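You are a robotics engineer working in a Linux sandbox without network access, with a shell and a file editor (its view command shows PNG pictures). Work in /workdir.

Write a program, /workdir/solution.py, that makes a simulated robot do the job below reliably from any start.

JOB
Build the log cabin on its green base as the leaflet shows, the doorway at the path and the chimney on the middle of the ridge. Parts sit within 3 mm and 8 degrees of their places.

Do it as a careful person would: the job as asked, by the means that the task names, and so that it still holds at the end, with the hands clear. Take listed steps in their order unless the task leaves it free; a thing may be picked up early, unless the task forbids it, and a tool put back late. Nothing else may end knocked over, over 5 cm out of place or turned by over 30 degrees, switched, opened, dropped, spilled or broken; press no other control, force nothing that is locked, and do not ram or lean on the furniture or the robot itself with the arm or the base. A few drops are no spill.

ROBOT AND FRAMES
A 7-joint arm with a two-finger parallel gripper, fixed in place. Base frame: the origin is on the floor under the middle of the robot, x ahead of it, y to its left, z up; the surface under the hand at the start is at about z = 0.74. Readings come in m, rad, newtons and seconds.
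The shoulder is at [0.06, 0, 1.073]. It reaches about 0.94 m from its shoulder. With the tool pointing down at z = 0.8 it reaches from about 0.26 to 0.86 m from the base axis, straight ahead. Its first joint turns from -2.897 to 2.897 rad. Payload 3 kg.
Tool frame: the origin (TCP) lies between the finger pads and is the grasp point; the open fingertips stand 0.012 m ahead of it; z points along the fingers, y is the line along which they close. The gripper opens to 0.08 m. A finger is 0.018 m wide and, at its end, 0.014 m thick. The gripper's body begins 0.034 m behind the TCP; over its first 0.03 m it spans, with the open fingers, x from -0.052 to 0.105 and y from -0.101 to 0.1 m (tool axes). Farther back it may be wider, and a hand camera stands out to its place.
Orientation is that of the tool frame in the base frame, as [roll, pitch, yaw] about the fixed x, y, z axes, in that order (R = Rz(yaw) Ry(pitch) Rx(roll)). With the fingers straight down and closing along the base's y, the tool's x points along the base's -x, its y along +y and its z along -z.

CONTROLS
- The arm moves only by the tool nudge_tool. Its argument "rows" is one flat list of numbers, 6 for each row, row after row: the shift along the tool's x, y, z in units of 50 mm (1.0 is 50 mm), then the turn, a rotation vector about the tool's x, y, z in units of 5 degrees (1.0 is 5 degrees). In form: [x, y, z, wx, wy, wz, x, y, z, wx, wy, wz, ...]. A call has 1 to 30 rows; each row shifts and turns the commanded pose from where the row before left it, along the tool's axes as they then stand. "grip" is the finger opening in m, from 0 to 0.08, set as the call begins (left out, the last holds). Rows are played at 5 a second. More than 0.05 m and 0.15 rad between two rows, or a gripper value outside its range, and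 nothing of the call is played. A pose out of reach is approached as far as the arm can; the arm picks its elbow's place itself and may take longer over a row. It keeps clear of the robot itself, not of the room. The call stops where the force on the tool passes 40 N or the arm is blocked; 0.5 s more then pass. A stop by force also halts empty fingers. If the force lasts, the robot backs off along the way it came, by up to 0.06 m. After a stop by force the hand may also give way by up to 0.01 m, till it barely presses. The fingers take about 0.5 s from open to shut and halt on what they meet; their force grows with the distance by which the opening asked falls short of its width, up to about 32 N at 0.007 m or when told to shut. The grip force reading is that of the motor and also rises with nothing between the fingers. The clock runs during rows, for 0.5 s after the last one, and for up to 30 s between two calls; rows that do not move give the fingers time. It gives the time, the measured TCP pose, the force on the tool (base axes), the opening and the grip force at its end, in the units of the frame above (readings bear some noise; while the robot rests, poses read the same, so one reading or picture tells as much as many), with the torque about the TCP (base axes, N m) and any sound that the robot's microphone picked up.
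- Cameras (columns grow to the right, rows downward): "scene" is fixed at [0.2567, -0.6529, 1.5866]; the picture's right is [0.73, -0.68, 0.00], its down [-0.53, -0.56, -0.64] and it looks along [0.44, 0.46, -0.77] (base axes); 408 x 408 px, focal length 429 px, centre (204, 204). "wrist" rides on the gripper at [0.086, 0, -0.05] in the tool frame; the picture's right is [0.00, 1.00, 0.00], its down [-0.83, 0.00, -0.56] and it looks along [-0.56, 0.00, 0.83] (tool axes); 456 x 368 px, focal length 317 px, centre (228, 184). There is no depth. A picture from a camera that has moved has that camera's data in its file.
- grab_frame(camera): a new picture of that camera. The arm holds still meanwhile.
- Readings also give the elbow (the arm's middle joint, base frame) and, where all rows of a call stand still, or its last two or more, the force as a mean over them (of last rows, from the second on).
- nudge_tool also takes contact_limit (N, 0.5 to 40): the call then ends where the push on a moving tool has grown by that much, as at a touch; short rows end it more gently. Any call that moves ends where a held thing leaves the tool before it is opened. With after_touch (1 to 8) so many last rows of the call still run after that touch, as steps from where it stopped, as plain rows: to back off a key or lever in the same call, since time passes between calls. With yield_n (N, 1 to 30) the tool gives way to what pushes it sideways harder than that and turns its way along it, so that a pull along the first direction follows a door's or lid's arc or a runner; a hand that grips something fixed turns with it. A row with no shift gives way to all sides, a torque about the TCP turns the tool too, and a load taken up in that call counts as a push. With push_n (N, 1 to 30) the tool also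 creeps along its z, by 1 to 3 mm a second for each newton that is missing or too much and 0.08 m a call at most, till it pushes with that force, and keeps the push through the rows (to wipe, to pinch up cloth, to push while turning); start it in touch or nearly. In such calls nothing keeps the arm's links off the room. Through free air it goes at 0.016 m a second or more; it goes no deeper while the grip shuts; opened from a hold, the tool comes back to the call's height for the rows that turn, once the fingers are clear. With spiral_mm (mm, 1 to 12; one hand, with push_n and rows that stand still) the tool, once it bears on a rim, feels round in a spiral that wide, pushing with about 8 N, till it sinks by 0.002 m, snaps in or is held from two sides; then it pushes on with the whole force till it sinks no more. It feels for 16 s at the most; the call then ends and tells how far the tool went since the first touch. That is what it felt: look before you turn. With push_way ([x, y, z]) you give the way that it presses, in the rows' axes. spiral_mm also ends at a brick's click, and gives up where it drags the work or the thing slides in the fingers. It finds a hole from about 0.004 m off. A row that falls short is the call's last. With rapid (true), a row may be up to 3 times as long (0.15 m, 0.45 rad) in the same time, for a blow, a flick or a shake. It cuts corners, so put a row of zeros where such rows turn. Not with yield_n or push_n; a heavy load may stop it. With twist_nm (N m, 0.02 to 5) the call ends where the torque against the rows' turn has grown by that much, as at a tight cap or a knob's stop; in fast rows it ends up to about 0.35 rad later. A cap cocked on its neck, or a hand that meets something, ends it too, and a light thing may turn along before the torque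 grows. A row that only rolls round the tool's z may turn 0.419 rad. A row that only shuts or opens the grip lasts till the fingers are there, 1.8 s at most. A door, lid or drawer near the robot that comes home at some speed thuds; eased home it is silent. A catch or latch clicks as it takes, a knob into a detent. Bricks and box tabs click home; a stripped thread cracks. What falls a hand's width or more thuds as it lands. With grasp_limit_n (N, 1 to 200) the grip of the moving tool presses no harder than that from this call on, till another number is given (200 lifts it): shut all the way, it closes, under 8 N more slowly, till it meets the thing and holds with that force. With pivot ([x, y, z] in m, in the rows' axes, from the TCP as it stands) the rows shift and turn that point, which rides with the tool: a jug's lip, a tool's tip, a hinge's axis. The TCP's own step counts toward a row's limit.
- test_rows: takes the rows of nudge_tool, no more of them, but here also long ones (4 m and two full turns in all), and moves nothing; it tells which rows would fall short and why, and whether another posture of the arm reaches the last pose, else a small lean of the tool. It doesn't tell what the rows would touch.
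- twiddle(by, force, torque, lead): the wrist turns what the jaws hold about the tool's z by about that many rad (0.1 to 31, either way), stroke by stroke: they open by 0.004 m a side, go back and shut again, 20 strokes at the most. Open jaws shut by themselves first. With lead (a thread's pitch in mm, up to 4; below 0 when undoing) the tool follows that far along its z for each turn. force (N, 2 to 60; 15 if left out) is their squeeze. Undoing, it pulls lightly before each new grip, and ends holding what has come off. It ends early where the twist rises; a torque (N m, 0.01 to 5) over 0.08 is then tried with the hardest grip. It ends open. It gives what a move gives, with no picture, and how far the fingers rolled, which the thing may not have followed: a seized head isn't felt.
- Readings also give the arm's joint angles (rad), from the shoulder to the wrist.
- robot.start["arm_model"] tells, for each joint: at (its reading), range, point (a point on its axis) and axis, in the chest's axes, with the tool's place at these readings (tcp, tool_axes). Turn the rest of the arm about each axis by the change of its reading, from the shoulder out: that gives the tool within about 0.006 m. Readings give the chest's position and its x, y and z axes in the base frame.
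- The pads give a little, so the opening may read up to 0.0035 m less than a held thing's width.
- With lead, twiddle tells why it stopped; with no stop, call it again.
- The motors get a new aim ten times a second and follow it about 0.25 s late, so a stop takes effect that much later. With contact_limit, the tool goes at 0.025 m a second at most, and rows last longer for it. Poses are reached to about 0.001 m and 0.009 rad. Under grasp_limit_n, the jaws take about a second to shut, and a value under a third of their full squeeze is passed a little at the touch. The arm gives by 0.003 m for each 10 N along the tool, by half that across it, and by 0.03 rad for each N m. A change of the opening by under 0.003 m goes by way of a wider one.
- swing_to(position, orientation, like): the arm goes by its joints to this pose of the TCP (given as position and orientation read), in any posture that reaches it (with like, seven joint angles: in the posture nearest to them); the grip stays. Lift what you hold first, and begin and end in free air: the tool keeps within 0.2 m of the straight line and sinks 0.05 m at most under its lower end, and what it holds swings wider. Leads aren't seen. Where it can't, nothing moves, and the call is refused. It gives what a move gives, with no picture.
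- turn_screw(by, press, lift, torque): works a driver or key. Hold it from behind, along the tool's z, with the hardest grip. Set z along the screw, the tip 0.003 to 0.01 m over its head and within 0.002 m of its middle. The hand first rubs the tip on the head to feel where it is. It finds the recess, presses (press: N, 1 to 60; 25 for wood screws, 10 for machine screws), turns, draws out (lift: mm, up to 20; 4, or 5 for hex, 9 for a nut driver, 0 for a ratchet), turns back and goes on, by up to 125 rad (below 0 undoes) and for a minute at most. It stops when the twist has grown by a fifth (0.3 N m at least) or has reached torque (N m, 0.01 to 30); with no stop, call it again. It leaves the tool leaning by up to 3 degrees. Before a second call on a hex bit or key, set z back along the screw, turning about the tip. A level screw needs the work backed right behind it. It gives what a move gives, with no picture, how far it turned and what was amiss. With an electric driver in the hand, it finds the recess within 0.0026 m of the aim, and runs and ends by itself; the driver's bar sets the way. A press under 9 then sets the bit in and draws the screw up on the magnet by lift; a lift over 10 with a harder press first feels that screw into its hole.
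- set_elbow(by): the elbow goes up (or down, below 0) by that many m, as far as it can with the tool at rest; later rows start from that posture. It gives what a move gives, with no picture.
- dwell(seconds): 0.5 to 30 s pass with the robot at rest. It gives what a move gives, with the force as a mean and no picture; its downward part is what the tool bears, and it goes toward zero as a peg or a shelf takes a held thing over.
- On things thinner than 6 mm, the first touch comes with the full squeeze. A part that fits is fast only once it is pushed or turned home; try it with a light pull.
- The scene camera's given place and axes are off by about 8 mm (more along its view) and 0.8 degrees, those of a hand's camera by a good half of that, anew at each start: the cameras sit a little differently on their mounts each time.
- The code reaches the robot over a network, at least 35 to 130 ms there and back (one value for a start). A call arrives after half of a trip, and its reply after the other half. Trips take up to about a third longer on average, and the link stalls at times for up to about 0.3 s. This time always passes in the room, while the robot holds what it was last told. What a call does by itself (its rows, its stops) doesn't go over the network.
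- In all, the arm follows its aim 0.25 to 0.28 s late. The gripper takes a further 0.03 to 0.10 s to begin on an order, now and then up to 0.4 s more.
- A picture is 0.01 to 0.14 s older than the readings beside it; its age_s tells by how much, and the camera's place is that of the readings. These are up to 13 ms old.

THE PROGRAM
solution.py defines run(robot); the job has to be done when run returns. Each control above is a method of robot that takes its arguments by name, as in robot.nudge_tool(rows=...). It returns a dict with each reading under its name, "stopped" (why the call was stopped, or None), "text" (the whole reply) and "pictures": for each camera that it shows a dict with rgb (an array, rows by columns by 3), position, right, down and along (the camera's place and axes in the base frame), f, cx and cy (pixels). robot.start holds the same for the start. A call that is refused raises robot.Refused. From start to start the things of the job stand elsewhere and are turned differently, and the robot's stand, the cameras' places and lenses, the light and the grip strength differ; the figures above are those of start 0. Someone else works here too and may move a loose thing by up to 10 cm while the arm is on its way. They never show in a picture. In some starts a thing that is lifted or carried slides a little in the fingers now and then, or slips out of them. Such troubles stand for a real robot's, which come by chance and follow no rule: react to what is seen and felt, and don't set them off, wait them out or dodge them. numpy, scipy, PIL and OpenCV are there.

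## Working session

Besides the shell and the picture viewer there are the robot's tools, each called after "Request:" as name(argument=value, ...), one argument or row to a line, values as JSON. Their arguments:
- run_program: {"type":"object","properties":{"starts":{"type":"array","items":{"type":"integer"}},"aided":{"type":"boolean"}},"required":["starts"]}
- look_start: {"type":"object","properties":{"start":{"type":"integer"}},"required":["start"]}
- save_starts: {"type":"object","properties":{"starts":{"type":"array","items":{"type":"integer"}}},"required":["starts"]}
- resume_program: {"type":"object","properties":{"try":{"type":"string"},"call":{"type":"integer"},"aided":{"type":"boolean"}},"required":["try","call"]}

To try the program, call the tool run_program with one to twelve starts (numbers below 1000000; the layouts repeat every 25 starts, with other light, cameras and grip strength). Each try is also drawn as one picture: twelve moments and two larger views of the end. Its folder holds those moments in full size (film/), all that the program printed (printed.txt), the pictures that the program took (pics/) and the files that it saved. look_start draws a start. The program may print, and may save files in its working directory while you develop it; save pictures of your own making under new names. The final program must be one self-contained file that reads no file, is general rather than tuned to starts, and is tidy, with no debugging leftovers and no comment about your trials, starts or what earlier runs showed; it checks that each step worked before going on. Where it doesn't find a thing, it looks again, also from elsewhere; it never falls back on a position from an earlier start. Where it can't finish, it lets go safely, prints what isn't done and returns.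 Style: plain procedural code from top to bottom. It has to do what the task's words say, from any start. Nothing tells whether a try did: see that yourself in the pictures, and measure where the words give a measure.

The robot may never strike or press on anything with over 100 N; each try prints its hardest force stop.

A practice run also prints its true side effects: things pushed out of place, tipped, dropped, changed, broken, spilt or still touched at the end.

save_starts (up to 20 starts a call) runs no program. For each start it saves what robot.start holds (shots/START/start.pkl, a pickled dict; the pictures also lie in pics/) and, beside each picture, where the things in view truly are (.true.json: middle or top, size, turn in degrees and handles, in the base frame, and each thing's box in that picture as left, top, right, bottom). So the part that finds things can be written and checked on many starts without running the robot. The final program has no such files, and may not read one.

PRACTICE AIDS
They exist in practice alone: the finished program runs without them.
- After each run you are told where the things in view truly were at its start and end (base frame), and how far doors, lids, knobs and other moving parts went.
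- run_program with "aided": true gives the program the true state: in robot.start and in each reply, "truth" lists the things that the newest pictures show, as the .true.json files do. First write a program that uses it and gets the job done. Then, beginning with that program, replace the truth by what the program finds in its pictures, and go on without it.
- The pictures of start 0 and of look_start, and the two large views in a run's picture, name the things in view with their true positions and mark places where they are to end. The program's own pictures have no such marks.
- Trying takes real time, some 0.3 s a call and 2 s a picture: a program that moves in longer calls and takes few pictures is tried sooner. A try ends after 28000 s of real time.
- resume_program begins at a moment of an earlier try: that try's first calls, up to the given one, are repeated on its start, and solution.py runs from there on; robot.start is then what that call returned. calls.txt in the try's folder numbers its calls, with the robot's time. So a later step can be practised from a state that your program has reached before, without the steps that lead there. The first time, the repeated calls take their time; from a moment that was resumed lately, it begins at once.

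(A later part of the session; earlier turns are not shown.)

```bash
cd /workdir && cat src/60_plan.py
```

```text
# ---------------------------------------------------------------- choosing the next move

HOVER = 50 * MM     # the hand takes its close look from this far back
MOST_LEAN = 58 * DEG
BY_ENDS = turn(z=np.pi / 2)


def hand_lean(poses):
    """Angle between the fingers and straight down."""
    return np.arccos(np.clip(-poses[..., 2, 2], -1, 1))


def both_ways(*angles):
    return sorted({sign * angle for angle in angles for sign in (1, -1)})


def spaced(*offsets, z=0):
    return [(x, 0, z) for x in offsets]


SQUARE = [(pitch, 0) for pitch in both_ways(0, 10, 20, 30, 40, 45, 50)]
ASKEW = list(product(both_ways(0, 20, 30), both_ways(8, 15, 21)))
STEEP = [(pitch, 0) for pitch in both_ways(60, 90, 125, 135, 180)]


def grasps(kind, frame, width, centres, depths, leans, cost=0):
    """Tool poses on a part. The fingers close along the frame's y; the first centre and depth are the best.

    A grasp is steady enough to build with if it is square, nearly upright, and shows the camera the part's end.
    The slack is what a grasp needs in extra opening where it is askew.
    """
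    found, shape = [], SHAPES[kind]
    for centre, depth, (pitch, roll) in product(centres, depths, leans):
        square = shift(*np.array(centre) * MM) @ frame @ turn(y=pitch * DEG) @ shift(z=depth * MM) @ DOWN
        x, _, z = apply(inverse(square), shape["samples"][:, 0]).T
        covered = TIP - z[abs(x) < 9 * MM].min()
        pose = square @ shift(z=TIP - covered / 2) @ turn(x=roll * DEG) @ shift(z=covered / 2 - TIP)
        slack = covered * np.sin(abs(roll) * DEG)
        room = [min(outside(solid, apply(pose, points)).min() for solid in shape["hull"])
                for points in (HAND_BODY, finger_points((width + 5) * MM + slack))]
        x, _, z = apply(inverse(pose), shape["corners"]).T
        if room[0] > 10 * MM and room[1] > 0.5 * MM and covered > (3.9 + width / 2 * np.sin(abs(roll) * DEG)) * MM:
            found.append({"pose": pose, "square": square, "width": width * MM, "slack": slack,
                          "steady": cost == roll == 0 and hand_lean(pose) < 21 * DEG and (x + 0.07 * z).max() < 78 * MM,
                          "cost": cost + np.linalg.norm(np.subtract(centre, centres[0])) / 25
                          + abs(depth - depths[0]) / 4 + abs(pitch) / 15 + abs(roll) / 5})
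    return found


GRASPS = {
    "side log": grasps("side log", UPRIGHT, 14, spaced(-20, -35, -50, 0, 20, 50, 80), (6, 9, 12, 14.5), SQUARE + ASKEW)
    + grasps("side log", ON_SIDE, 19, spaced(-20, -50, 0, 20, 50), (8, 11, 14.5), SQUARE + ASKEW),
    "end log": grasps("end log", UPRIGHT, 14, spaced(0, -10, 10, -20, 20, -50, 50), (6, 9, 12, 14.5), SQUARE + ASKEW)
    + grasps("end log", ON_SIDE, 19, spaced(0, -10, 10, -20, 20), (8, 11, 14.5), SQUARE + ASKEW),
    "door log": grasps("door log", BY_ENDS, 42, spaced(0), (6, 8, 11, 14.5), SQUARE + STEEP)
    + grasps("door log", UPRIGHT, 14, spaced(0, -14, 14), (6, 9, 12), SQUARE + ASKEW + STEEP, cost=2)
    + grasps("door log", ON_SIDE, 19, spaced(-14, 14), (8, 11), SQUARE + ASKEW, cost=4),
    "gable": grasps("gable", UPRIGHT, 14, spaced(0) + spaced(-20, 20, z=-6) + spaced(-40, 40, z=-10), (7, 12, 17),
                    SQUARE + ASKEW)
    + grasps("gable", ON_SIDE, APEX, spaced(0), (12, 10, 15), SQUARE + ASKEW),
    "roof panel": grasps("roof panel", UPRIGHT, 13, spaced(-28, -45, 0, 25, 50, -70, 70, z=5), (7, 9.5, 12, 14),
                         SQUARE + ASKEW)
    + grasps("roof panel", OVERTURNED @ BY_ENDS, 11, spaced(55.5, z=-8.5), (11.2,), [(10, 0), (-10, 0)])
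    + grasps("roof panel", OVERTURNED @ BY_ENDS, 11, spaced(55.5, z=-15.2), (11,), [(80, 0), (-80, 0)]),
    "chimney": grasps("chimney", BY_ENDS, 27, spaced(0, z=14), (3, 7), SQUARE + ASKEW + STEEP)
    + grasps("chimney", UPRIGHT, 30, spaced(0, z=14), (3, 7), SQUARE + ASKEW + STEEP)
    + grasps("chimney", BY_ENDS, 24, spaced(0, z=-10), (5, 8), STEEP, cost=1)
    + grasps("chimney", UPRIGHT, 28, spaced(0, z=-14), (5, 8), STEEP, cost=1),
}

# The ways to set a part down for a better grasp, the most helpful first. From a slight tilt it rights itself.
HELPFUL_LIES = {
    "side log": [UPRIGHT, ON_END, ON_SIDE],
    "end log": [UPRIGHT, ON_END, ON_SIDE],
    "door log": [UPRIGHT, turn(x=15 * DEG), ON_SIDE, ON_END],
    "gable": [UPRIGHT],
    "roof panel": [UPRIGHT, turn(x=70 * DEG)],
    "chimney": [UPRIGHT, turn(x=10 * DEG), turn(y=10 * DEG), ON_SIDE, ON_END, OVERTURNED],
}

# Parts that cannot be righted from lying flat are first propped like this on the edge of a board (y points off it).
PROPPED = {
    "gable": shift(0, 16.5 * MM, -BOARD * MM) @ turn(x=62 * DEG) @ shift(0, 7.1 * MM, APEX / 2 * MM),
    "roof panel": shift(0, 18 * MM, -BOARD * MM) @ turn(x=136 * DEG) @ shift(0, 32.3 * MM, 1.5 * MM),
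}


def hand_fits(world, pose, opening, part):
    """Whether the hand can come to this pose and leave it again, and has not failed there before."""
    way = [pose @ shift(z=-back) for back in (0, HOVER / 2, HOVER)]
    return (all(reachable(world, step) for step in way)
            and all(clearance(world, apply(step, finger_points(opening)) + (0, 0, MM), part) > 1.4 * MM
                    and clearance(world, apply(step, HAND_BODY), part) > 4 * MM for step in way)
            and all(clearance(world, knuckle_points(world, step)) > 10 * MM for step in way)
            and all(abs(apply(pose, HAND_BODY) - apply(failed, HAND_BODY)).max() > 8 * MM
                    for failed in world["failed"]))


def best_access(world, part, poses, grasp, gaps):
    """The easiest way to have the grasp on the part at one of the poses: cost, pose and opening."""
    options = [(np.inf, None, None)]
    for pose in (pose @ alike for pose in poses for alike in part["shape"]["alike"]):
        if hand_lean(pose @ grasp["pose"]) < MOST_LEAN:
            stretch, twist = arm_posture(world, pose @ grasp["pose"])[:2]
            cost = ramp(stretch, 0.67, 0.71) + ramp(abs(twist - 45 * DEG), 90 * DEG, 150 * DEG)
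            for rank, opening in enumerate(grasp["width"] + grasp["slack"] + np.array(gaps) * MM):
                if cost + 0.5 * rank < options[-1][0] and hand_fits(world, pose @ grasp["pose"], opening, part):
                    options.append((cost + 0.5 * rank, pose, opening))
    return options[-1]


def within_reach(world, part, pose, choices):
    """The grasps with which the arm reaches the part at this pose, with the hand above the table. Cheapest first."""
    tools = (pose @ np.array(part["shape"]["alike"]))[:, None] @ np.array([grasp["pose"] for grasp in choices])
    heights = tools[..., 2, :3] @ HAND_BODY.T + tools[..., 2, 3:]
    possible = reachable(world, tools) & (hand_lean(tools) < MOST_LEAN) & (heights.min(-1) > world["table"])
    return sorted(compress(choices, possible.any(0)), key=lambda grasp: grasp["cost"])


def taking(world, part, pose, grasp):
    return best_access(world, part, [pose], grasp, (5,) if grasp["slack"] else (20, 12, 7))


def best_move(world, parts, goals, choices):
    """The easiest way to bring one of the parts to one of the goals with one of the grasps, or None."""
    best, least = None, np.inf
    for grasp in sorted(choices, key=lambda grasp: grasp["cost"]):
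        if grasp["cost"] >= least:
            break
        for part in parts:
            coming, start, opening = taking(world, part, part["pose"], grasp)
            if grasp["cost"] + coming < least:
                leaving, goal, _ = best_access(world, part, goals, grasp, (4,) if grasp["slack"] else (8,))
                if grasp["cost"] + coming + leaving < least:
                    least = grasp["cost"] + coming + leaving
                    best = {"part": part, "grasp": grasp, "start": start, "opening": opening,
                            "goal": goal, "final": False}
    return best


def free_spots(world, part):
    """Level places with room for the part and the hand, the best first."""
    spots = apply(world["room"], grid(np.arange(-0.48, -0.1, 0.02), np.arange(-0.4, 0.38, 0.02), (0,)))
    spots[:, 2] = ground(world, spots)
    taken = np.vstack([apply(thing["pose"], thing["shape"]["samples"][::9, 0])
                       for thing in [world["base"]] + others(world["loose"], part)])
    room = np.linalg.norm(spots[:, None, :2] - taken[:, :2], axis=2).min(1) - part["shape"]["radius"]
    room = np.minimum(room, 0.08)
    for angle in np.arange(12) * np.pi / 6:
        rim = spots + apply(turn(z=angle), (part["shape"]["radius"] + 8 * MM, 0, 0))
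        room[abs(ground(world, rim) - spots[:, 2]) > MM] -= 0.02
    costs = (0.08 * np.linalg.norm(spots - part["pose"][:3, 3], axis=1) - room
             + 0.3 * np.maximum(abs(np.linalg.norm(spots[:, :2], axis=1) - 0.58) - 0.08, 0))
    chosen = []
    for spot in spots[np.argsort(costs)]:
        if len(chosen) < 4 and all(np.linalg.norm(spot - other) > 0.08 for other in chosen):
            chosen.append(spot)
    return chosen


def spare_poses(world, part, lie):
    """The part in this lie on the free spots, turned every way, those across the arm's line first."""
    yaws = (np.array(sorted(np.arange(-180, 180, 22.5), key=abs)) - 90) * DEG
    return [level_pose(world, part["shape"], spot, heading(spot) + yaw, lie)
            for spot in free_spots(world, part) for yaw in yaws]


def plan_aside(world, part, lies):
    """A move that brings the part to a free spot, in the first of the lies from which it can be righted. Or None."""
    takes = [grasp for grasp in within_reach(world, part, part["pose"], GRASPS[part["kind"]])
             if taking(world, part, part["pose"], grasp)[2]]
    later = dict(world, loose=others(world["loose"], part))
    for rank, lie in enumerate(lies if takes else []):
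        for goal in spare_poses(world, part, lie):
            move = best_move(world, [part], [goal], within_reach(world, part, goal, takes))
            if move and (rank == 0 or lie[2, 2] > 0.3 or plan_aside(later, dict(part, pose=goal), lies[:rank])):
                return move
    return None


def plan_raise(world, part):
    """A stroke in which the pad of one finger tips a leaning gable on to its foot, or None."""
    pose = max((part["pose"] @ alike for alike in part["shape"]["alike"]), key=lambda pose: pose[2, 1])
    tilt = np.arctan2(pose[2, 1], pose[2, 2])
    if part["kind"] != "gable" or not 20 * DEG < tilt < 72 * DEG:
        return None
    hinge = pose @ shift(0, -7.1 * MM, -APEX / 2 * MM)
    arc = [apply(hinge @ turn(x=-angle), (0, 0, APEX * MM)) for angle in np.arange(0, tilt - 12 * DEG, 3 * DEG)]
    upright = hinge @ turn(x=-tilt)
    back = -5 * MM * upright[:3, 1]
    for roll, flip in product((12, 0), (0, np.pi)):
        hand = upright @ turn(x=roll * DEG) @ shift(0, WIDE_OPEN / 2, TIP - 4 * MM) @ turn(z=flip) @ DOWN
        path = [shift(*point - hinge[:3, 3]) @ hand for point in [arc[0] + back] + arc + [arc[-1] + back]]
        if all(hand_fits(world, tool, WIDE_OPEN, part) for tool in (path[0], path[-2])):
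            return {"part": part, "path": path, "opening": WIDE_OPEN, "options": {"contact_limit": 8}}
    return None


def plan_righting(world, part):
    return plan_aside(world, part, HELPFUL_LIES[part["kind"]]) or plan_raise(world, part)


def plan_prop(world, part):
    """A move that props a fallen part on the nearest edge of a board from where it can be righted, or None."""
    if part["kind"] not in PROPPED:
        return None
    goals = [board["pose"] @ turn(z=side * np.pi / 2) @ shift(offset, board["shape"]["corners"][:, 1 - side % 2].max())
             @ PROPPED[part["kind"]] for board, side, offset in product(world["boards"], range(4), (0, -0.05, 0.05))]
    for goal in sorted(goals, key=lambda goal: gap_between(goal, part["pose"])[0]):
        if clearance(world, apply(shift(z=5 * MM) @ goal, part["shape"]["samples"][::5, 0]), part) > 2 * MM:
            move = best_move(world, [part], [goal], GRASPS[part["kind"]])
            if move and plan_righting(dict(world, loose=others(world["loose"], part)), dict(part, pose=goal)):
                return move
    return None


def distance_between(first, second, lift=0.0):
    """Least distance from the first thing, lifted by so much, to the second."""
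    points = apply(inverse(second["pose"]) @ shift(z=lift) @ first["pose"], first["shape"]["samples"][:, 0])
    return min(outside(solid, points).min() for solid in second["shape"]["hull"])


def overlaps(world, part, motions):
    """After each motion, the share of the part that meets something. It rides up on a board that it lies on."""
    points = apply(part["pose"], part["shape"]["samples"][::3, 0])
    boards = [board for board in world["boards"]
              if part["kind"] == "roof panel" or distance_between(part, board, -5 * MM) > -3 * MM]
    points = np.vstack([apply(motion, points) for motion in motions])
    things = others([world["leaflet"]] + world["loose"] + world["built"], part)
    blocked = ground(dict(world, boards=boards), points, things) - points[:, 2] > 5 * MM
    x, y, _ = apply(inverse(world["room"]), points).T
    off_table = (abs(y) > HALF_TABLE - 5 * MM) | (x < -0.53)
    return np.maximum(blocked.reshape(len(motions), -1).mean(1), off_table.reshape(len(motions), -1).any(1))


def drag_ways(world, part, spots):
    """The ways on which the part, pressed at one of the spots, can slide round other things, brushing them at most.

    Gives the cost and the motions of each way, the cheapest first.
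    """
    axis = np.arange(-25, 26) * 10 * MM
    shifts = grid(axis, axis, (0,))
    motions = [shift(*step) for step in shifts]
    overlap = overlaps(world, part, motions)
    overlap[np.linalg.norm(spots + shifts[:, None] - world["shoulder"], axis=2).min(1) > FINGER_REACH] = 1
    room = distance_transform_edt(overlap.reshape(len(axis), -1) == 0).ravel()
    links = KDTree(shifts).sparse_distance_matrix(KDTree(shifts), 15 * MM).tocsr()
    tolls = 12 + 20 / (room + 0.4) + 2000 * overlap
    costs, before = dijkstra(links.multiply(tolls), indices=len(shifts) // 2, return_predecessors=True)
    ways = {}
    for cell in np.argsort(costs):
        ways[cell] = ways.get(before[cell], []) + [motions[cell]]
    return [(costs[cell], way) for cell, way in ways.items() if overlap[cell] < 0.1 and len(way) > 2]


def grasp_cost(world, part, motions, most):
    """The cost of the cheapest grasp that takes the part after each of the motions; infinite if it is over the most."""
    poses = [motion @ part["pose"] for motion in motions]
    choices = [grasp for grasp in within_reach(world, part, poses[-1], GRASPS[part["kind"]]) if grasp["cost"] < most]
    poses = [resting(world, part["shape"], pose) for pose in poses if choices]
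    for grasp in choices:
        if all(taking(world, part, pose, grasp)[2] for pose in poses):
            return grasp["cost"]
    return np.inf


def pressing_stroke(world, part, spot, way):
    """A stroke in which the shut fingertips press on the part over the spot and take it along the way. Or None."""
    for pitch, yaw in product((0, 20, 35, 45, -20, -35, -45), (0, 15, -15, 30, -30, 60, -60, 90, -90, 120, 150, 180)):
        tool = turn(z=heading(spot) + yaw * DEG) @ turn(y=-pitch * DEG) @ DOWN
        tool = shift(*spot - apply(tool, (9 * MM * np.sign(pitch), 0, TIP))) @ tool
        tips = apply(tool, finger_points(0))
        tool = shift(z=(ground(world, tips, [part]) - tips[:, 2]).max()) @ tool
        poses = [motion @ tool for motion in way]
        if all(hand_fits(world, pose, 0, part) for pose in poses):
            path = [tool] * 6 + [pose for a, b in zip(poses, poses[1:]) for pose in straight(a, b, 3 * MM)]
            return {"part": part, "path": path, "opening": 0,
                    "options": {"push_n": 4, "push_way": (-tool[2, :3]).tolist(), "contact_limit": 12}}
    return None


def plan_drag(world, part):
    """A stroke that draws the part the first stretch of the way to where it is easy to grasp. Or None."""
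    end = max(part["shape"]["corners"][:, 0].max() - 35 * MM, 0)
    spots = apply(part["pose"], spaced(*sorted(both_ways(0, 0.5 * end, end), key=abs)))
    best, least = None, np.inf
    for cost, way in drag_ways(world, part, spots)[:800:2]:
        cost += grasp_cost(world, part, way[-2:], least - cost)
        for count, spot in product((13, 9, 5), spots) if cost < least else ():
            move = pressing_stroke(world, part, spot, way[:count][:-1:2] + way[:count][-1:])
            if move:
                best, least = move, cost
                break
    return best


def uncovered(world, parts):
    """Those of the parts that have no loose part lying on them."""
    return [part for part in parts
            if all(distance_between(part, other, 10 * MM) > -3 * MM for other in others(world["loose"], part))]


def plan_move(world):
    """The next move: the next part to its place, or else one that makes room for that. None if there is none."""
    kind, place = STEPS[len(world["built"])]
    site = make_thing("site", world["base"]["pose"])
    in_the_way = [part for part in world["loose"] if distance_between(part, site) < 0]
    wanted = in_the_way or [part for part in world["loose"] if part["kind"] == kind]
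    if len(in_the_way) < 2 and all(part["kind"] == kind for part in wanted):
        steady = [grasp for grasp in GRASPS[kind] if grasp["steady"]]
        move = best_move(world, uncovered(world, wanted), [world["base"]["pose"] @ place], steady)
        if move:
            return dict(move, final=True)
    crowding = [part for part in world["loose"]
                if any(distance_between(part, other) < 30 * MM for other in others(wanted, part))]
    for part in uncovered(world, wanted + crowding + (world["built"][-1:] if in_the_way else [])):
        move = (plan_righting(world, part) or plan_prop(world, part)
                or part["kind"] == "gable" and plan_aside(world, part, [ON_SIDE]))
        if move:
            return move
    for part in uncovered(world, wanted + crowding):
        move = plan_drag(world, part)
        if move:
            return move
    return None
```

```bash
cd /workdir && cat src/70_move.py src/80_run.py
```

```text
# ---------------------------------------------------------------- moving a part

def other_lies(world, part):
    """The part's pose and the others that it could be mistaken for."""
    pose, shape = part["pose"], part["shape"]
    turned = pose @ (BY_ENDS if part["kind"] == "chimney" else ON_SIDE)
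    guesses = [resting(world, shape, pose), resting(world, shape, turned)]
    return [pose] + [guess for guess in guesses if abs(guess[2, 3] - pose[2, 3]) < 5 * MM]


def holding(world, grasp):
    """Whether the fingers stand as far apart as this grasp needs."""
    return -4 * MM < world["reading"]["gripper_width"] - grasp["width"] < 1.5 * MM + grasp["slack"]


def look_closely(world, part):
    """Refits the part to a new picture. Tells whether it lies as expected; right after a shift, more leniently."""
    view, shape = snap(world), part["shape"]
    score, pose = best_fit(world, part["kind"], other_lies(world, part), [view], (12, 8, 5, 3, 2), part)
    settled = resting(world, shape, pose)
    if abs(apply(settled, shape["corners"]) - apply(pose, shape["corners"])).max() < 3 * MM:
        pose = fit(shape, settled, [view], (5, 3, 2), leeway(5, 5, 0.1, 0.1, 0.1, 5, inverse(settled)),
                   hulls(neighbours(world, shape, pose[:3, 3], part)))
    debug(world, "close", view, part["kind"], pose, part["pose"], score)
    distance, angle = gap_between(part["pose"], pose)
    if score < (0.45 if world["failed"] else 0.6):
        world["doubt"] = pose[:3, 3]
        return False
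    part.update(pose=pose, shifted=max(distance / (4 * MM), angle / (7 * DEG)) > (2.5 if part["shifted"] else 1))
    return not part["shifted"]


def still_there(world, part):
    """Whether a new picture shows the part where it was seen last."""
    view = snap(world)
    score, pose = best_fit(world, part["kind"], [part["pose"]], [view], (4, 2), part)
    debug(world, "close", view, part["kind"], pose, part["pose"], score)
    return score > (0.7 if part["shape"]["radius"] > 0.05 else 0.5) and gap_between(part["pose"], pose)[0] < 3 * MM


def approach(world, goal, opening):
    """Lowers the open fingers to the goal, gently. Tells whether nothing was in their way."""
    ready = goal @ shift(z=-22 * MM)
    if (play(world, straight(world["aim"], ready, 15 * MM) + [ready])
            and steer(world, ready, finger_points(opening), 1.2 * MM)):
        path = [world["aim"] @ shift(z=depth * MM) for depth in (4, 7, 10, 13, 16, 18, 19.5, 21, 22)]
        play(world, path, contact_limit=5)
    return gap_between(goal, world["tool"])[0] < 3.7 * MM


def note_failure(world, part, pose):
    """Rules out this tool pose for now, and has the part sought afresh."""
    world["failed"].append(pose)
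    world["doubt"] = part["pose"][:3, 3]
    part["doubted"] = True


def reach_for(world, move):
    """Brings the open fingers round the part. Tells whether they are there."""
    part, grasp = move["part"], move["grasp"]
    part["pose"] = move["start"]
    free = travel(world, part["pose"] @ grasp["pose"] @ shift(z=-HOVER), grip=move["opening"])
    for second_time in (False, True):
        if free and not look_closely(world, part):
            if world["doubt"] is None:
                return False
            break
        if not free or not approach(world, part["pose"] @ grasp["pose"], move["opening"]):
            break
        if second_time or grasp["slack"] or still_there(world, part):
            return True
        withdraw(world)
    log("   blocked", step_between(part["pose"] @ grasp["pose"], world["tool"]) / U, world["reading"]["wrist_force"], (world["reading"]["stopped"] or "")[:40])
    note_failure(world, part, move["start"] @ grasp["pose"])
    return False


def withdraw(world):
    slide(world, -world["aim"][:3, 2] * HOVER, 10 * MM)


def pick_up(world, move):
    """Grips the part and lifts it. Tells whether it is in the hand."""
    part, grasp = move["part"], move["grasp"]
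    if reach_for(world, move):
        miss = step_between(part["pose"] @ grasp["pose"], world["tool"]) * (1, 0, 1, 0, 1, 0)
        set_grip(world, 0)
        log("   width", world["reading"]["gripper_width"], world["reading"]["wrist_force"], (miss / U)[[0, 2]], (step_between(part["pose"] @ grasp["pose"], world["tool"]) / U)[[0, 2]], quiet=holding(world, grasp))
        if holding(world, grasp):
            forget(world, part)
            world.update(held=part, hold=inverse(stepped(grasp["pose"], miss)), failed=[])
            slide(world, (0, 0, 25 * MM), 6 * MM)
            return True
        set_grip(world, move["opening"])
        note_failure(world, part, move["start"] @ grasp["pose"])
    withdraw(world)
    return False


def stroke(world, move):
    """Draws or tips a part with the fingertips, which leaves it to be found anew."""
    part, path = move["part"], move["path"]
    planned = part["pose"]
    there = travel(world, path[0] @ shift(z=-HOVER), grip=move["opening"])
    if there and look_closely(world, part):
        path = [shift(*(part["pose"] - planned)[:3, 3]) @ pose for pose in path]
        if approach(world, path[0], move["opening"]):
            play(world, path[1:], **move["options"])
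            part["pose"] = path[-1] @ inverse(path[0]) @ part["pose"]
        log("   stroke", (world["tool"] - path[-1])[:3, 3] / MM, world["reading"]["wrist_force"], (world["reading"]["stopped"] or "")[:60])
        world["aim"] = world["tool"]
        withdraw(world)
    elif there and world["doubt"] is None:
        return
    note_failure(world, part, move["path"][0])


def measure_hold(world, grasp):
    """Sees how the held part sits between the fingers, where its weight may have made it sink and tip.

    Gives the view and the score of the fit.
    """
    view, shape, hold, tool = snap(world), world["held"]["shape"], world["hold"], world["tool"]
    holds = [hold, inverse(grasp["square"])] if grasp["slack"] else [hold]
    down = -tool[2, :3] * (1, 0, 1)
    tipping = np.clip(np.cross(hold[:3, 3], down)[1] / (12 * MM), -1, 1)
    fits = []
    for pitch, depth, doubt, start in product((0, 6, 13, 22), (0, 3, 8), (0.3, 2), holds):
        stiffness = leeway(doubt, 0.5, 5, 0.1 + grasp["slack"] / MM, 2, 0.3, inverse(hold))
        guess = tool @ shift(*depth * MM * down) @ turn(y=tipping * pitch * DEG) @ start
        pose = fit(shape, guess, [view], (8, 5, 3, 2) if pitch + depth + doubt > 1 else (4, 3, 2), stiffness)
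        fits.append((agreement(shape, pose, [view]) - 0.005 * (pitch + depth + 5 * doubt), pose))
    score, pose = max(fits, key=lambda entry: entry[0])
    debug(world, "hold", view, world["held"]["kind"], pose, tool @ hold, score)
    if score > 0.35:
        world["hold"] = inverse(tool) @ pose
    return view, score


def height_over(world, goal):
    return (world["tool"] @ world["hold"] - goal)[2, 3]


def lower(world, goal, above, below):
    """Lowers the held part on to the goal until it touches. Gives how far above the goal that was."""
    ready = shift(z=above) @ goal @ inverse(world["hold"])
    load = apply(world["hold"], world["held"]["shape"]["corners"])
    if (play(world, straight(world["aim"], ready, 3 * MM) + [ready], contact_limit=5)
            and steer(world, ready, load, 0.6 * MM)):
        slide(world, (0, 0, -above - below), 1.2 * MM, contact_limit=4)
    log("   seat", step_between(goal, world["tool"] @ world["hold"]) / U, world["reading"]["wrist_force"], world["reading"]["gripper_width"], (world["reading"]["stopped"] or "free")[-50:])
    return height_over(world, goal)


def likeliest_offset(misses):
    """Where the notches most likely mesh, given the offsets at which they did not."""
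    offsets = grid(np.linspace(-3, 3, 25), np.linspace(-3, 3, 25)) * MM
    chances = np.exp(-np.hypot(np.linalg.norm(offsets, axis=1), 0.7 * MM) / (0.6 * MM))
    for miss in misses:
        chances *= 1 - 0.5 * ramp(abs(offsets - miss).max(1), MM, 0.3 * MM)
    return offsets[np.argmax(chances)]


def rub(world, goal):
    """Rubs the held part lightly over the logs towards the goal, so that it sinks in where the notches mesh.

    Gives how far above the goal it ends.
    """
    world["aim"] = world["tool"]
    way = (goal - world["tool"] @ world["hold"])[:3, 3] * (1, 1, 0)
    path = straight(world["tool"], shift(*way) @ world["tool"], 0.25 * MM)
    play(world, path + path[-1:] * 2, push_n=2, push_way=(-world["tool"][2, :3]).tolist())
    world["aim"] = world["tool"]
    if height_over(world, goal) < 3.2 * MM:
        slide(world, (0, 0, -7 * MM), 1.2 * MM, contact_limit=3)
    log("   rub", step_between(goal, world["tool"] @ world["hold"]) / U, world["reading"]["wrist_force"])
    return height_over(world, goal)


def seat(world, grasp, goal):
    """Sets the held part into its place on the cabin. Tells whether it has sunk in there."""
    part, misses = world["held"], []
    notched = part["kind"] not in ("roof panel", "chimney")
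    if part["kind"] == "roof panel":
        # Set down a little way up the slope, it clears the gables' lips and then slides down to them.
        goal = goal @ shift(y=3 * MM * np.sign(goal[2, 1]))
    for _ in range(8):
        view, score = measure_hold(world, grasp)
        load = part["shape"]["hull"], world["tool"] @ world["hold"]
        if (score < 0.3 and not misses) or base_misfit(world, view, [load]) > 0.12:
            return False
        for rubbing in (False, True, True, True) if notched else (False,):
            target = goal @ shift(*likeliest_offset(misses))
            height = rub(world, target) if rubbing else lower(world, target, 7 * MM, 5 * MM)
            if height < -4 * MM or height > 12 * MM or not holding(world, grasp):
                return False
            if height < 2.3 * MM:
                ease_home(world, shift(z=height + 0.3 * MM) @ goal)
                return True
            misses.append(step_between(shift(z=height) @ goal, world["tool"] @ world["hold"])[:2])
        slide(world, (0, 0, 5 * MM), 5 * MM)
    return False


def ease_home(world, goal):
    """Eases the seated part, and the logs under it within their play, towards the goal."""
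    for _ in range(3):
        error = (goal - world["tool"] @ world["hold"])[:3, 3]
        if np.linalg.norm(error[:2]) < 0.8 * MM or not slide(world, 0.7 * error, MM, contact_limit=4):
            break
    log("   centred", step_between(goal, world["tool"] @ world["hold"]) / U, quiet=True)


def release(world, pile):
    """Lets go of the held part, which joins the loose or the built ones, and withdraws."""
    part = world["held"]
    part["pose"] = world["tool"] @ world["hold"]
    set_grip(world, min(world["reading"]["gripper_width"] + 9 * MM, WIDE_OPEN))
    world[pile].append(part)
    world["held"] = None
    withdraw(world)


def set_aside(world, move):
    """Puts the held part down beside the cabin. Where there is room, it makes up for how it sits in the fingers."""
    part, grasp = move["part"], move["grasp"]
    measure_hold(world, grasp)
    goals = spare_poses(world, part, UPRIGHT) if move["final"] else [move["goal"]]
    goal = best_access(world, part, goals, dict(grasp, pose=inverse(world["hold"]) @ shift(z=-3 * MM)), (0,))[1]
    if goal is None:
        goal = move["start" if move["final"] else "goal"] @ grasp["pose"] @ world["hold"]
        points = apply(goal, part["shape"]["samples"][:, 0])
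        goal = shift(z=max(0, *ground(world, points) - points[:, 2])) @ goal
    if holding(world, grasp):
        travel(world, shift(z=1.5 * SAG) @ goal @ inverse(world["hold"]))
    if holding(world, grasp):
        measure_hold(world, grasp)
        if lower(world, goal, 8 * MM, 15 * MM) < 25 * MM:
            release(world, "loose")


def let_go(world):
    """Puts down a part that sits in the fingers in an unknown way, feeling for the table on a free spot."""
    part = world["held"]
    spot = free_spots(world, part)[0]
    height = 2 * part["shape"]["radius"] + HOVER
    if travel(world, shift(*spot) @ shift(z=height) @ turn(z=heading(spot)) @ DOWN):
        slide(world, (0, 0, TIP + 2 * MM - height), 4 * MM, contact_limit=3)
    release(world, "loose")


def deliver(world, move):
    """Carries the held part to its goal or, failing that, to a free spot. Tells whether it is at its goal."""
    grasp = move["grasp"]
    if move["final"]:
        if travel(world, shift(z=2 * SAG) @ move["goal"] @ inverse(world["hold"])) and seat(world, grasp, move["goal"]):
            release(world, "built")
            return True
        slide(world, (0, 0, 25 * MM), 8 * MM)
    if holding(world, grasp):
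        log("   aside", world["reading"]["gripper_width"])
        set_aside(world, move)
    log("   DROPPED", world["reading"]["clock"], world["tool"][:3, 3] / MM, world["reading"]["gripper_width"], quiet=not world["held"])
    arrived = not move["final"] and not world["held"]
    if world["held"] and world["reading"]["gripper_width"] > 2 * MM:
        let_go(world)
    world.update(held=None, doubt=world["tool"][:3, 3])
    move["part"]["doubted"] = True
    return arrived
# ---------------------------------------------------------------- the job

def view_base(world, ahead, distance, yaw, tilt):
    away = world["room"][:3, 0]
    return look(world, world["base"]["pose"][:3, 3] + ahead * away, distance, heading(away) + yaw * DEG, tilt * DEG)


def sight_base(world):
    """Finds the base roughly from high above. Gives the view that shows it, or None."""
    last = world["base"]["pose"]
    for yaw, distance in ((0, 0.38), (0, 0.5), (60, 0.5), (-60, 0.5)):
        view = view_base(world, 0, distance, yaw, 18)
        poses = spot_base(view, last[2, 3])
        if poses:
            move_base(world, min(poses, key=lambda pose: gap_between(pose, last)[1]) if world["built"] else poses[0])
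            fit_base(world, [view], (10, 6, 3))
            return view
    return None


def place_room(world):
    """Puts the leaflet and the workbench where they roughly stand to the base, rather too near than too far."""
    middle = world["base"]["pose"] @ shift(-15 * MM, 0, -LAWN * MM)
    world["room"] = middle @ turn(z=np.pi * (middle[:2, 0] @ middle[:2, 3] < 0)) @ shift(0.175)
    world["leaflet"]["pose"] = world["room"] @ shift(-15 * MM)
    world["workbench"]["pose"] = world["room"] @ shift(y=40 * MM - HALF_TABLE)


def guess_base(world):
    """Finds the base roughly in the scene picture, or else by looking around. Tells whether it did."""
    picture = world["robot"].grab_frame(camera="scene")["pictures"]["scene"]
    height = world["table"] + LAWN * MM
    poses = spot_base(make_view(picture, colour_cast([picture["rgb"]])), height)
    for bearing in np.array([0, 20, 40, -20, -40]) * DEG:
        if not poses:
            target = apply(turn(z=bearing), (0.66, 0, height))
            poses = spot_base(look(world, target, 0.5, bearing, 16 * DEG), height)
    if poses:
        world["base"]["pose"] = poses[0]
        place_room(world)
    return bool(poses)


def find_base(world):
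    """Finds the base, and on it the camera's true seat on the hand. Gives the views of it, or None."""
    for _ in range(4):
        views = [guess_base(world) and sight_base(world)]
        if not views[0]:
            continue
        place_room(world)
        for stance in ((0, 0.25, 80, 28), (-0.06, 0.15, 170, 22), (0.06, 0.15, 20, 46),
                       (0, 0.25, -80, 28), (-0.06, 0.15, 0, 10)):
            views.append(view_base(world, *stance))
            fit_mount(world, views, (16, 10, 6, 3, 2))
        log("cal", np.array([[base_misfit(world, view), agreement(SHAPES["base"], world["base"]["pose"], [view])] for view in views]).T.ravel())
        if all(base_misfit(world, view) < 0.03 or agreement(SHAPES["base"], world["base"]["pose"], [view]) > 0.7
               for view in views):
            world["table"] = world["base"]["pose"][2, 3] - LAWN * MM
            place_room(world)
            return views
        world["mount"] = np.eye(4)
    return None


def follow_base(world):
    """Finds the base anew, in case it has been moved."""
    view = sight_base(world)
    if view:
        fit_base(world, [view, view_base(world, 0, 0.27, -80, 28), view_base(world, 0, 0.27, 80, 28)], (10, 6, 3, 2))
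    debug(world, "FOLLOW", view, "base", world["base"]["pose"])


def clear_doubt(world):
    """Searches the place where something may have changed, if there is one."""
    if world["doubt"] is not None:
        search(world, world["doubt"])
        world["doubt"] = None


def in_place(world, number, views):
    """Refits the built part with this number to the views. Tells whether it is where the leaflet has it."""
    part = world["built"][number]
    goal = world["base"]["pose"] @ STEPS[number][1]
    goal = min((goal @ alike for alike in part["shape"]["alike"]), key=lambda pose: gap_between(pose, part["pose"])[1])
    guesses = [goal, part["pose"], shift(z=4.5 * MM) @ goal]
    part["score"], pose = best_fit(world, part["kind"], guesses, views, (8, 5, 3, 2), part)
    debug(world, "check", views[-1], part["kind"], pose, goal, part["score"], views[0], quiet=number < len(world["built"]) - 1)
    if part["score"] < 0.45:
        return False
    part["pose"] = pose
    distance, angle = gap_between(goal, pose)
    lifted = (apply(pose, part["shape"]["corners"]) - apply(goal, part["shape"]["corners"]))[:, 2].max()
    return distance < 2.4 * MM and angle < 6 * DEG and lifted < 3 * MM


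def check_cabin(world):
    """Looks whether the base and the newest parts are in place. Parts that are not count as loose again."""
    views = [snap(world)] if world["doubt"] is None else []
    for yaw in (80, -80, 0):
        views.append(view_base(world, 0, 0.27 + 0.004 * len(world["built"]), yaw, 28))
        if yaw == 80 and base_misfit(world, views[-1]) > 0.03:
            follow_base(world)
            views, world["doubt"] = [snap(world)], world["base"]["pose"][:3, 3]
        clear_doubt(world)
        wrong = [number for number in range(len(world["built"]))[-3:] if not in_place(world, number, views)]
        if not wrong:
            return
    world["loose"] += [part for part in world["built"][wrong[0]:] if part["score"] >= 0.45]
    world["built"] = world["built"][:wrong[0]]
    if not all_found(world):
        world["doubt"] = world["base"]["pose"][:3, 3]
    log("   WRONG", wrong)


def build(world):
    """Moves parts until the cabin stands, no move is left, or too many moves have gone into one step."""
    moves = [0] * len(STEPS)
    while len(world["built"]) < len(STEPS) and max(moves) < 24:
        moves[len(world["built"])] += 1
        clear_doubt(world)
        move = plan_move(world)
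        if move is None:
            world.update(loose=[dict(part, doubted=True) for part in world["loose"]], failed=[])
            find_parts(world, survey(world, 0, 0.34))
            search(world, world["base"]["pose"][:3, 3])
            move = plan_move(world)
        if move is None:
            return
        log(len(world["built"]), move["part"]["kind"], "t", world["reading"]["clock"], "from", move["part"]["pose"][:3, 3] / MM, move["part"]["pose"][2, :3], *(["stroke", (move["path"][-1] - move["path"][0])[:3, 3] / MM, move["path"][0][:3, 2]] if "path" in move else ["grasp", move["grasp"]["pose"][:3, 3] / MM, move["grasp"]["pose"][:3, 2], round(move["opening"] / MM), move["goal"][2, :3], move["final"]]))
        if "path" in move:
            stroke(world, move)
        elif pick_up(world, move) and (not deliver(world, move) or move["final"]):
            check_cabin(world)


def take_stock(world):
    """Finds the base, its surroundings and the parts. Tells whether the base is there."""
    base_views = find_base(world)
    if base_views is None:
        return False
    world["black"] = black_level(base_views)
    views = survey(world, 0, 0.36)
    fit_leaflet(world, base_views + views)
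    find_workbench(world, views)
    find_boards(world, views)
    find_parts(world, views)
    debug(world, "survey", views + base_views)
    search_table(world, 70, 0.3)
    log("found", len(world["loose"]), "black", world["black"], "mount", step_between(np.eye(4), world["mount"]) / U, world["base"]["pose"][:3, 3] / MM)
    return True


def run(robot):
    world = new_world(robot)
    try:
        if take_stock(world):
            build(world)
            view_base(world, 0, 0.35, 80, 28)
        else:
            print("The base was not found.")
    except robot.Refused as refusal:
        print("A move was refused:", refusal)
        log("REFUSED", traceback.format_exc())
        if world["held"]:
            let_go(world)
    debug(world, "finish", None)
    if len(world["built"]) == len(STEPS):
        print("The cabin is built.")
    else:
        print("Not done. Still to be placed:", ", ".join(kind for kind, _ in STEPS[len(world["built"]):]))
```

```bash
cd /workdir && cat src/20_arm.py src/40_base.py
```

```text
# ---------------------------------------------------------------- the arm

UPPER_ARM, FOREARM, WRIST_OFFSET, HAND_LENGTH = 0.327, 0.393, 0.088, 0.207
DOWN = np.diag([-1.0, 1.0, -1.0, 1.0])
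TIP = 12 * MM       # from the grasp point to the fingertips
WIDE_OPEN = 0.08
FINGER_REACH = 0.938    # from the shoulder to the farthest spot on the table that the fingertips can press
HALF_TABLE = 0.58   # the room's origin is on the table's middle line, as far back as the leaflet's foot
SAG = 25 * MM       # room for a carried part to slide down and tip in the fingers


def hand_body_points():
    """Points on the palm, the cameras and the wrist, in the tool frame."""
    palm = [(x, y, min(-34, 11 - abs(y) / 2)) for x in (-20, 0, 20) for y in np.linspace(-101, 101, 21)]
    flanks = grid((-30, 30), np.linspace(-103, 103, 9), (-60, -85, -112))
    camera = [(x, y, z) for x, z in ((35, -34), (52, -34), (70, -36), (88, -44), (106, -59), (106, -88))
              for y in (-16, 0, 16)]
    bracket = [(x, y, z) for x, z in ((-36, -36), (-53, -45), (-53, -70)) for y in (-36, -18, 0, 18, 36)]
    wrist = [(55 * np.cos(a), 55 * np.sin(a), z)
             for a in np.arange(12) * np.pi / 6 for z in (-130, -180, -230, -290)]
    return np.vstack([palm, flanks, camera, bracket, wrist]) * MM


HAND_BODY = hand_body_points()
KNUCKLE = np.array([(56 * np.cos(a), y, 56 * np.sin(a))
                    for a in np.arange(2, 7) * np.pi / 6 for y in range(-45, 136, 20)]) * MM
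FINGER_GRID = grid((-9, -3, 3, 9), (0, 0.5, 1), (12, 6, 0, -10, -22)) * (MM, 1, MM)


def finger_points(opening):
    points = FINGER_GRID.copy()
    points[:, 1] = opening / 2 + points[:, 1] * (14 * MM + 0.26 * (TIP - points[:, 2]))
    return np.vstack([points, points * (1, -1, 1)])


def finger_solids(opening):
    """The fingers, a little enlarged, for masking them out of pictures."""
    inner = opening / MM / 2 - 0.8
    section = np.array([(inner, 13.5), (inner + 16, 13.5), (inner + 22, -6), (inner + 40, -40), (inner, -40)])
    return [prism(section * (side, 1), 0, -11.5, 11.5) for side in (-1, 1)]


def tool_pose(reading):
    pose = shift(*reading["position"])
    pose[:3, :3] = Rotation.from_euler("xyz", reading["orientation"]).as_matrix()
    return pose


def wrist_place(world, poses):
    """For one tool pose or many: the wrist as seen from the shoulder, and the direction from it to the hand's axis."""
    z = poses[..., :3, 2]
    arm = poses[..., :3, 3] - HAND_LENGTH * z - world["shoulder"]
    out = arm - (arm * z).sum(-1, keepdims=True) * z
    out /= np.linalg.norm(out, axis=-1, keepdims=True)
    return arm - WRIST_OFFSET * out, out


def knuckle_points(world, pose):
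    """Points on the end of the forearm, which stands out to the left of the wrist."""
    wrist, out = wrist_place(world, pose)
    return world["shoulder"] + wrist + KNUCKLE @ [out, np.cross(out, pose[:3, 2]), pose[:3, 2]]


def arm_posture(world, poses):
    """For one tool pose or many: the distance from shoulder to wrist, the hand's turn away from the arm's plane,
    its lean away from the robot, and its bend down from the forearm."""
    x, y, z, place = (poses[..., :3, k] for k in range(4))
    wrist, out = wrist_place(world, poses)
    stretch = np.linalg.norm(wrist, axis=-1)
    twist = wrap(np.arctan2(-(out * y).sum(-1), -(out * x).sum(-1)), 45 * DEG)
    outward = np.arcsin(np.clip((z * place)[..., :2].sum(-1) / np.linalg.norm(place[..., :2], axis=-1), -1, 1))
    corner = np.arccos(np.minimum((stretch ** 2 + FOREARM ** 2 - UPPER_ARM ** 2) / (2 * stretch * FOREARM), 1))
    return stretch, twist, outward, 78 * DEG + np.arcsin(wrist[..., 2] / stretch) - corner - outward


def reachable(world, poses):
    stretch, twist, outward, bend = arm_posture(world, poses)
    return ((stretch > 0.235) & (stretch < 0.708) & (abs(twist - 45 * DEG) < 149 * DEG)
            & (outward > -0.58) & (bend > -0.45))


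def clearance(world, points, ignore=None):
    """Least distance from points to the table, the walls and the things around."""
    least = points[:, 2].min() - world["table"]
    in_room = apply(inverse(world["room"]), points)
    least = min(least, HALF_TABLE - 0.03 - in_room[:, 1].max(), 0.2 - in_room[:, 0].max())
    low, high = points.min(0), points.max(0)
    fixtures = [world["workbench"], world["leaflet"], world["base"]] + world["boards"]
    for thing in fixtures + world["loose"] + world["built"]:
        shape = thing["shape"]
        corners = apply(thing["pose"], shape["corners"])
        if thing is not ignore and max((corners.min(0) - high).max(), (low - corners.max(0)).max()) < least:
            local = apply(inverse(thing["pose"]), points)
            least = min([least] + [outside(solid, local).min() for solid in shape["hull"]])
    return least


def hand_points(world, opening):
    """Points on the hand and on the part that it holds, in the tool frame."""
    points = [HAND_BODY, finger_points(opening)]
    if world["held"]:
        load = apply(world["hold"], world["held"]["shape"]["samples"][::5, 0])
        points += [load, load - SAG * world["aim"][2, :3]]
    return np.vstack(points)


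def play(world, path, **options):
    """Moves the tool through the poses, one a row. Tells whether it went all the way."""
    path = [pose for a, b in zip([world["aim"]] + path, path) for pose in straight(a, b, 0.049, 0.148)]
    for first in range(0, len(path), 30):
        poses = [world["aim"]] + path[first:first + 30]
        steps = np.array([step_between(a, b) for a, b in zip(poses, poses[1:])])
        rows = steps / np.repeat([0.05, 5 * DEG], 3)
        reading = world["robot"].nudge_tool(rows=rows.round(6).ravel().tolist(), **options)
        world.update(reading=reading, tool=tool_pose(reading), aim=poses[-1])
        distance, angle = gap_between(world["tool"], world["aim"])
        log("   FORCE", reading["clock"], reading["stopped"], reading["wrist_force"], world["tool"][:3, 3] / MM) if reading["stopped"] and "changed by" not in reading["stopped"] and "left" not in reading["stopped"] else 0
        if reading["stopped"] or distance > 8 * MM or angle > 3 * DEG:
            world["aim"] = world["tool"]
            return False
    return True


def straight(start, goal, pace=0.03, angle=0.1):
    """Poses along a straight line, at most one pace and one angle apart."""
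    step = step_between(start, goal)
    count = int(max(np.linalg.norm(step[:3]) / pace, np.linalg.norm(step[3:]) / angle)) + 1
    return [stepped(start, step * (k + 1) / count) for k in range(count)]


def polar(pose):
    """A tool pose as bearing, radius, height, turn about the vertical and lean (two numbers)."""
    lean = np.cross((0, 0, -1), pose[:3, 2])
    lean *= np.arccos(np.clip(-pose[2, 2], -1, 1)) / max(np.linalg.norm(lean), 1e-9)
    bearing = heading(pose[:3, 3])
    yaw = wrap(heading(-(turn(*-lean) @ pose)[:3, 0]), bearing + 45 * DEG)
    return np.array([bearing, np.hypot(*pose[:2, 3]), pose[2, 3], yaw, lean[0], lean[1]])


def sweep(start, goal):
    """Poses on an arc round the robot. The wrist turns the way its joint allows, while the hand leans little."""
    ends = [polar(start), polar(goal)]
    raised = [np.r_[end[:4], end[4:] / max(np.linalg.norm(end[4:]) / (32 * DEG), 1)] for end in ends]
    path = []
    for first, last in zip(ends[:1] + raised, raised + ends[1:]):
        change = last - first
        way = np.linalg.norm([change[0] * max(first[1], last[1]), change[1], change[2]])
        count = np.ceil(max(way / 0.045, (abs(change[3]) + np.linalg.norm(change[4:])) / 0.14))
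        for bearing, radius, z, yaw, lean_x, lean_y in np.linspace(first, last, int(count) + 1)[1:]:
            path.append(shift(radius * np.cos(bearing), radius * np.sin(bearing), z)
                        @ turn(lean_x, lean_y) @ turn(z=yaw) @ DOWN)
    return path or [goal]


def drawn_in(world, pose):
    """The pose, moved towards or away from the robot as far as the arm's length asks for."""
    outward = pose[:2, 3] / np.linalg.norm(pose[:2, 3])
    for _ in range(60):
        stretch = arm_posture(world, pose)[0]
        if 0.23 < stretch < 0.711:
            break
        pose = shift(*outward * np.sign(0.5 - stretch) * 3 * MM) @ pose
    return pose


def route(world, goal, opening):
    """The lowest way to the goal that keeps the hand and its load clear."""
    start = world["aim"]
    points = hand_points(world, max(opening, world["reading"]["gripper_width"]))
    floor = world["table"] + (0 if world["held"] else 44) * MM
    best, best_room = None, -np.inf
    for height in start[2, 3] + np.arange(0, 0.3, 0.015):
        up, over = (drawn_in(world, shift(z=max(0, height - pose[2, 3])) @ pose) for pose in (start, goal))
        across = [drawn_in(world, pose) for pose in sweep(up, over)]
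        checks = [np.vstack([apply(pose, points), knuckle_points(world, pose)])
                  for a, b in zip([up] + across, across) for pose in straight(a, b, 0.016)]
        room = min(min(clearance(world, check), check[:, 2].min() - floor) for check in checks)
        if room > best_room + MM:
            best, best_room = straight(start, up) + [up] + across + [over] + straight(over, goal), room
        if room > 14 * MM:
            break
    return best


def take_reading(world, reading):
    world.update(reading=reading, tool=tool_pose(reading), aim=tool_pose(reading))


def shoulder_twist(world):
    return abs(world["reading"]["joint angles"][0] - heading(world["tool"][:3, 3]))


def wound_up(world):
    """Whether the shoulder or the wrist has turned over, which brings it near its limits."""
    return shoulder_twist(world) > 1.5 or abs(world["reading"]["joint angles"][4]) > 2.1


def unwind(world):
    """Brings the arm, high over the table, back into a posture with the elbow up."""
    bearing = heading(world["base"]["pose"][:3, 3])
    rest = turn(z=bearing) @ shift(0.5, 0, world["table"] + 0.38) @ DOWN
    above = shift(z=(rest - world["aim"])[2, 3]) @ world["aim"]
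    play(world, [drawn_in(world, pose) for pose in straight(world["aim"], above)])
    play(world, route(world, rest, 0))
    if world["tool"][2, 3] > rest[2, 3] - 0.12:
        try:
            take_reading(world, world["robot"].set_elbow(by=0.2))
            take_reading(world, world["robot"].swing_to(
                position=rest[:3, 3].tolist(), orientation=Rotation.from_matrix(rest[:3, :3]).as_euler("xyz").tolist(),
                like=[bearing, 0, 0, 2.2, 0, 1.2, -0.8]))
        except world["robot"].Refused:
            log("   REFUSED swing", np.array(world["reading"]["joint angles"]))
            print("The arm keeps its posture.")
    log("   unwound", np.array(world["reading"]["joint angles"]))


def travel(world, goal, **options):
    """Goes to the goal with the elbow up, unwinding the arm where that is needed. Tells whether it got there."""
    for second_time in (False, True):
        if second_time or wound_up(world):
            unwind(world)
        elif shoulder_twist(world) > 0.5 and not world["held"]:
            log("   elbow", np.array(world["reading"]["joint angles"]), world["tool"][:3, 3] / MM, world["reading"]["clock"], quiet=True)
            take_reading(world, world["robot"].set_elbow(by=0.1))
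            log("   elbow", np.array(world["reading"]["joint angles"]), world["tool"][:3, 3] / MM, world["reading"]["clock"], quiet=True)
        arrived = play(world, route(world, goal, options.get("grip", 0)), **options)
        log("   SHORT", np.array(world["reading"]["joint angles"]), world["tool"][:3, 3] / MM, (world["reading"]["stopped"] or "")[:40], quiet=arrived)
        if world["reading"]["stopped"] or arrived and (world["held"] or not wound_up(world)):
            break
    return arrived


def steer(world, goal, points, tolerance):
    """Corrects the aim until these points of the tool frame stand where the goal puts them."""
    for _ in range(8):
        errors = (apply(world["tool"], points) - apply(goal, points)) * (1, 1, 0.5)
        if np.linalg.norm(errors, axis=1).max() < tolerance:
            break
        if not play(world, [stepped(world["aim"], 0.6 * step_between(world["tool"], goal))]):
            return False
    return True


def slide(world, way, pace, **options):
    """Shifts the aim in a straight line."""
    return play(world, straight(world["aim"], shift(*way) @ world["aim"], pace), **options)


def set_grip(world, opening):
    play(world, [world["aim"]] * 4, grip=opening)
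    return world["reading"]["gripper_width"]
# ---------------------------------------------------------------- the base and the leaflet

def spot_base(view, height):
    """The two rough poses of the base that fit its lawn in the view, the one with the path in place first."""
    lawn = cv2.morphologyEx((view["maps"]["lawn"] > 0.5).astype(np.uint8), cv2.MORPH_OPEN, np.ones((3, 3)))
    contours = cv2.findContours(lawn, cv2.RETR_EXTERNAL, cv2.CHAIN_APPROX_NONE)[0]
    for contour in sorted(contours, key=cv2.contourArea, reverse=True)[:3]:
        points = unproject(view, contour[:, 0].astype(float), height)
        (x, y), sides, angle = cv2.minAreaRect((points[:, :2] / MM).astype(np.float32))
        if 235 < max(sides) < 330 and 140 < min(sides) < 225:
            yaw = angle * DEG + (np.pi / 2 if sides[1] > sides[0] else 0)
            poses = [shift(x * MM, y * MM, height) @ turn(z=yaw + flip) @ shift(15 * MM) for flip in (0, np.pi)]
            path = grid(np.arange(-135, -90, 5), (-8, 0, 8), (0,)) * MM
            return sorted(poses, key=lambda pose: pick_pixels(lawn, project(view, apply(pose, path))[None]).mean())
    return []


def move_base(world, pose):
    """Notes a new pose of the base, with all that stands on it."""
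    change = pose @ inverse(world["base"]["pose"])
    for thing in [world["base"]] + world["built"]:
        thing["pose"] = change @ thing["pose"]


def fit_base(world, views, reaches):
    move_base(world, fit(SHAPES["base"], world["base"]["pose"], views, reaches,
                         leeway(30, 30, 0.001, 0.0001, 0.0001, 10), hulls(world["built"] + world["loose"])))


def base_misfit(world, view, hiders=()):
    """The share of the well-lit lawn in the view that is not where the base's noted pose puts it."""
    lawn = SHAPES["base"]["hull"][:1], world["base"]["pose"]
    rest = SHAPES["base"]["solids"][1:], world["base"]["pose"]
    free = unexplained(view, view["fingers"] + list(hiders) + hulls([world["leaflet"]] + world["loose"]))
    covered = (unexplained(view, [lawn]) == 1) | (unexplained(view, [rest] + hulls(world["built"])) == 0)
    lit = view["light"] > np.percentile(view["light"], 80) - 0.7
    on, off = (cv2.erode(mask.astype(np.uint8) & free, np.ones((13, 13))) & lit for mask in (~covered, covered))
    lacking, stray = (cv2.morphologyEx(mask & (view["maps"][colour] > 0.5), cv2.MORPH_OPEN, np.ones((5, 5)))
                      for mask, colour in ((on, "bare"), (off, "lawn")))
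    return (lacking.sum() + stray.sum()) / (on.sum() + stray.sum() + 1000)


def new_world(robot):
    """All that is known about the robot and the room. What has not been seen yet is put out of the arm's reach."""
    start = robot.start
    tool = tool_pose(start)
    picture = start["pictures"]["wrist"]
    cast = colour_cast([picture["rgb"]])
    world = {"robot": robot, "reading": start, "tool": tool, "aim": tool, "table": 0.74,
             "shoulder": np.add(start["chest position"], start["arm_model"]["point"][1]),
             "cast": cast, "black": 0, "lens": inverse(tool) @ make_view(picture, cast)["camera"], "mount": np.eye(4),
             "boards": [], "loose": [], "built": [], "held": None, "hold": None,
             "failed": [], "doubt": None, "hunch": (0, None)}
    world["room"] = shift(2, 0, world["table"])
    for kind in ("base", "leaflet", "workbench"):
        world[kind] = make_thing(kind, world["room"].copy())
    return world


def fit_leaflet(world, views):
    """Finds the leaflet's pose as the one whose rim has bright paper inside it: first its foot, then its sides."""
    up, left = np.array([0.495, 0, 0.869]) * MM, np.array([0, MM, 0])
    rim = [(y * left, up) for y in range(-200, 201, 25)]
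    rim += [(rise * up + side * 210 * left, -side * left) for rise, side in product(range(10, 160, 20), (-1, 1))]
    x, y, z = np.transpose([point + depth * inward for depth in (2, 4, -2, -6) for point, inward in rim])
    for ahead, aside, most_yaw, scale in ((150, 0, 12, 1), (12, 180, 4, 1), (24, 60, 8, 0.2)):
        pose = world["leaflet"]["pose"]
        steps = scale * grid(np.arange(-ahead, ahead + 1, 3) * MM, np.arange(-aside, aside + 1, 3) * MM,
                             np.arange(-most_yaw, most_yaw + 1) * DEG)
        cos, sin = np.cos(steps[:, 2:]), np.sin(steps[:, 2:])
        points = np.stack([steps[:, :1] + cos * x - sin * y, steps[:, 1:2] + sin * x + cos * y, 0 * cos + z], -1)
        points = apply(pose, points.reshape(-1, 3))
        scores = -np.linalg.norm(steps, axis=1)
        for view in views:
            light = np.log(view["smooth"].min(2) + 10)
            free = np.pad(unexplained(view, view["fingers"] + hulls([world["base"]]))[1:-1, 1:-1], 1)
            pixels = project(view, points).reshape(len(steps), -1, 2)
            shade, seen = (pick_pixels(image, pixels).reshape(len(steps), -1, len(rim)) for image in (light, free))
            inner, outer = shade[:, :2].mean(1), shade[:, 2:].max(1)
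            marks = ramp(inner - outer, 0.02, 0.2) * ramp(inner - np.percentile(light, 99), -0.9, -0.35)
            scores += ((marks - (0.35 if aside else 0)) * seen.min(1)).sum(1)
        best = steps[np.argmax(scores)]
        world["leaflet"]["pose"] = pose @ shift(*best[:2]) @ turn(z=best[2])
```

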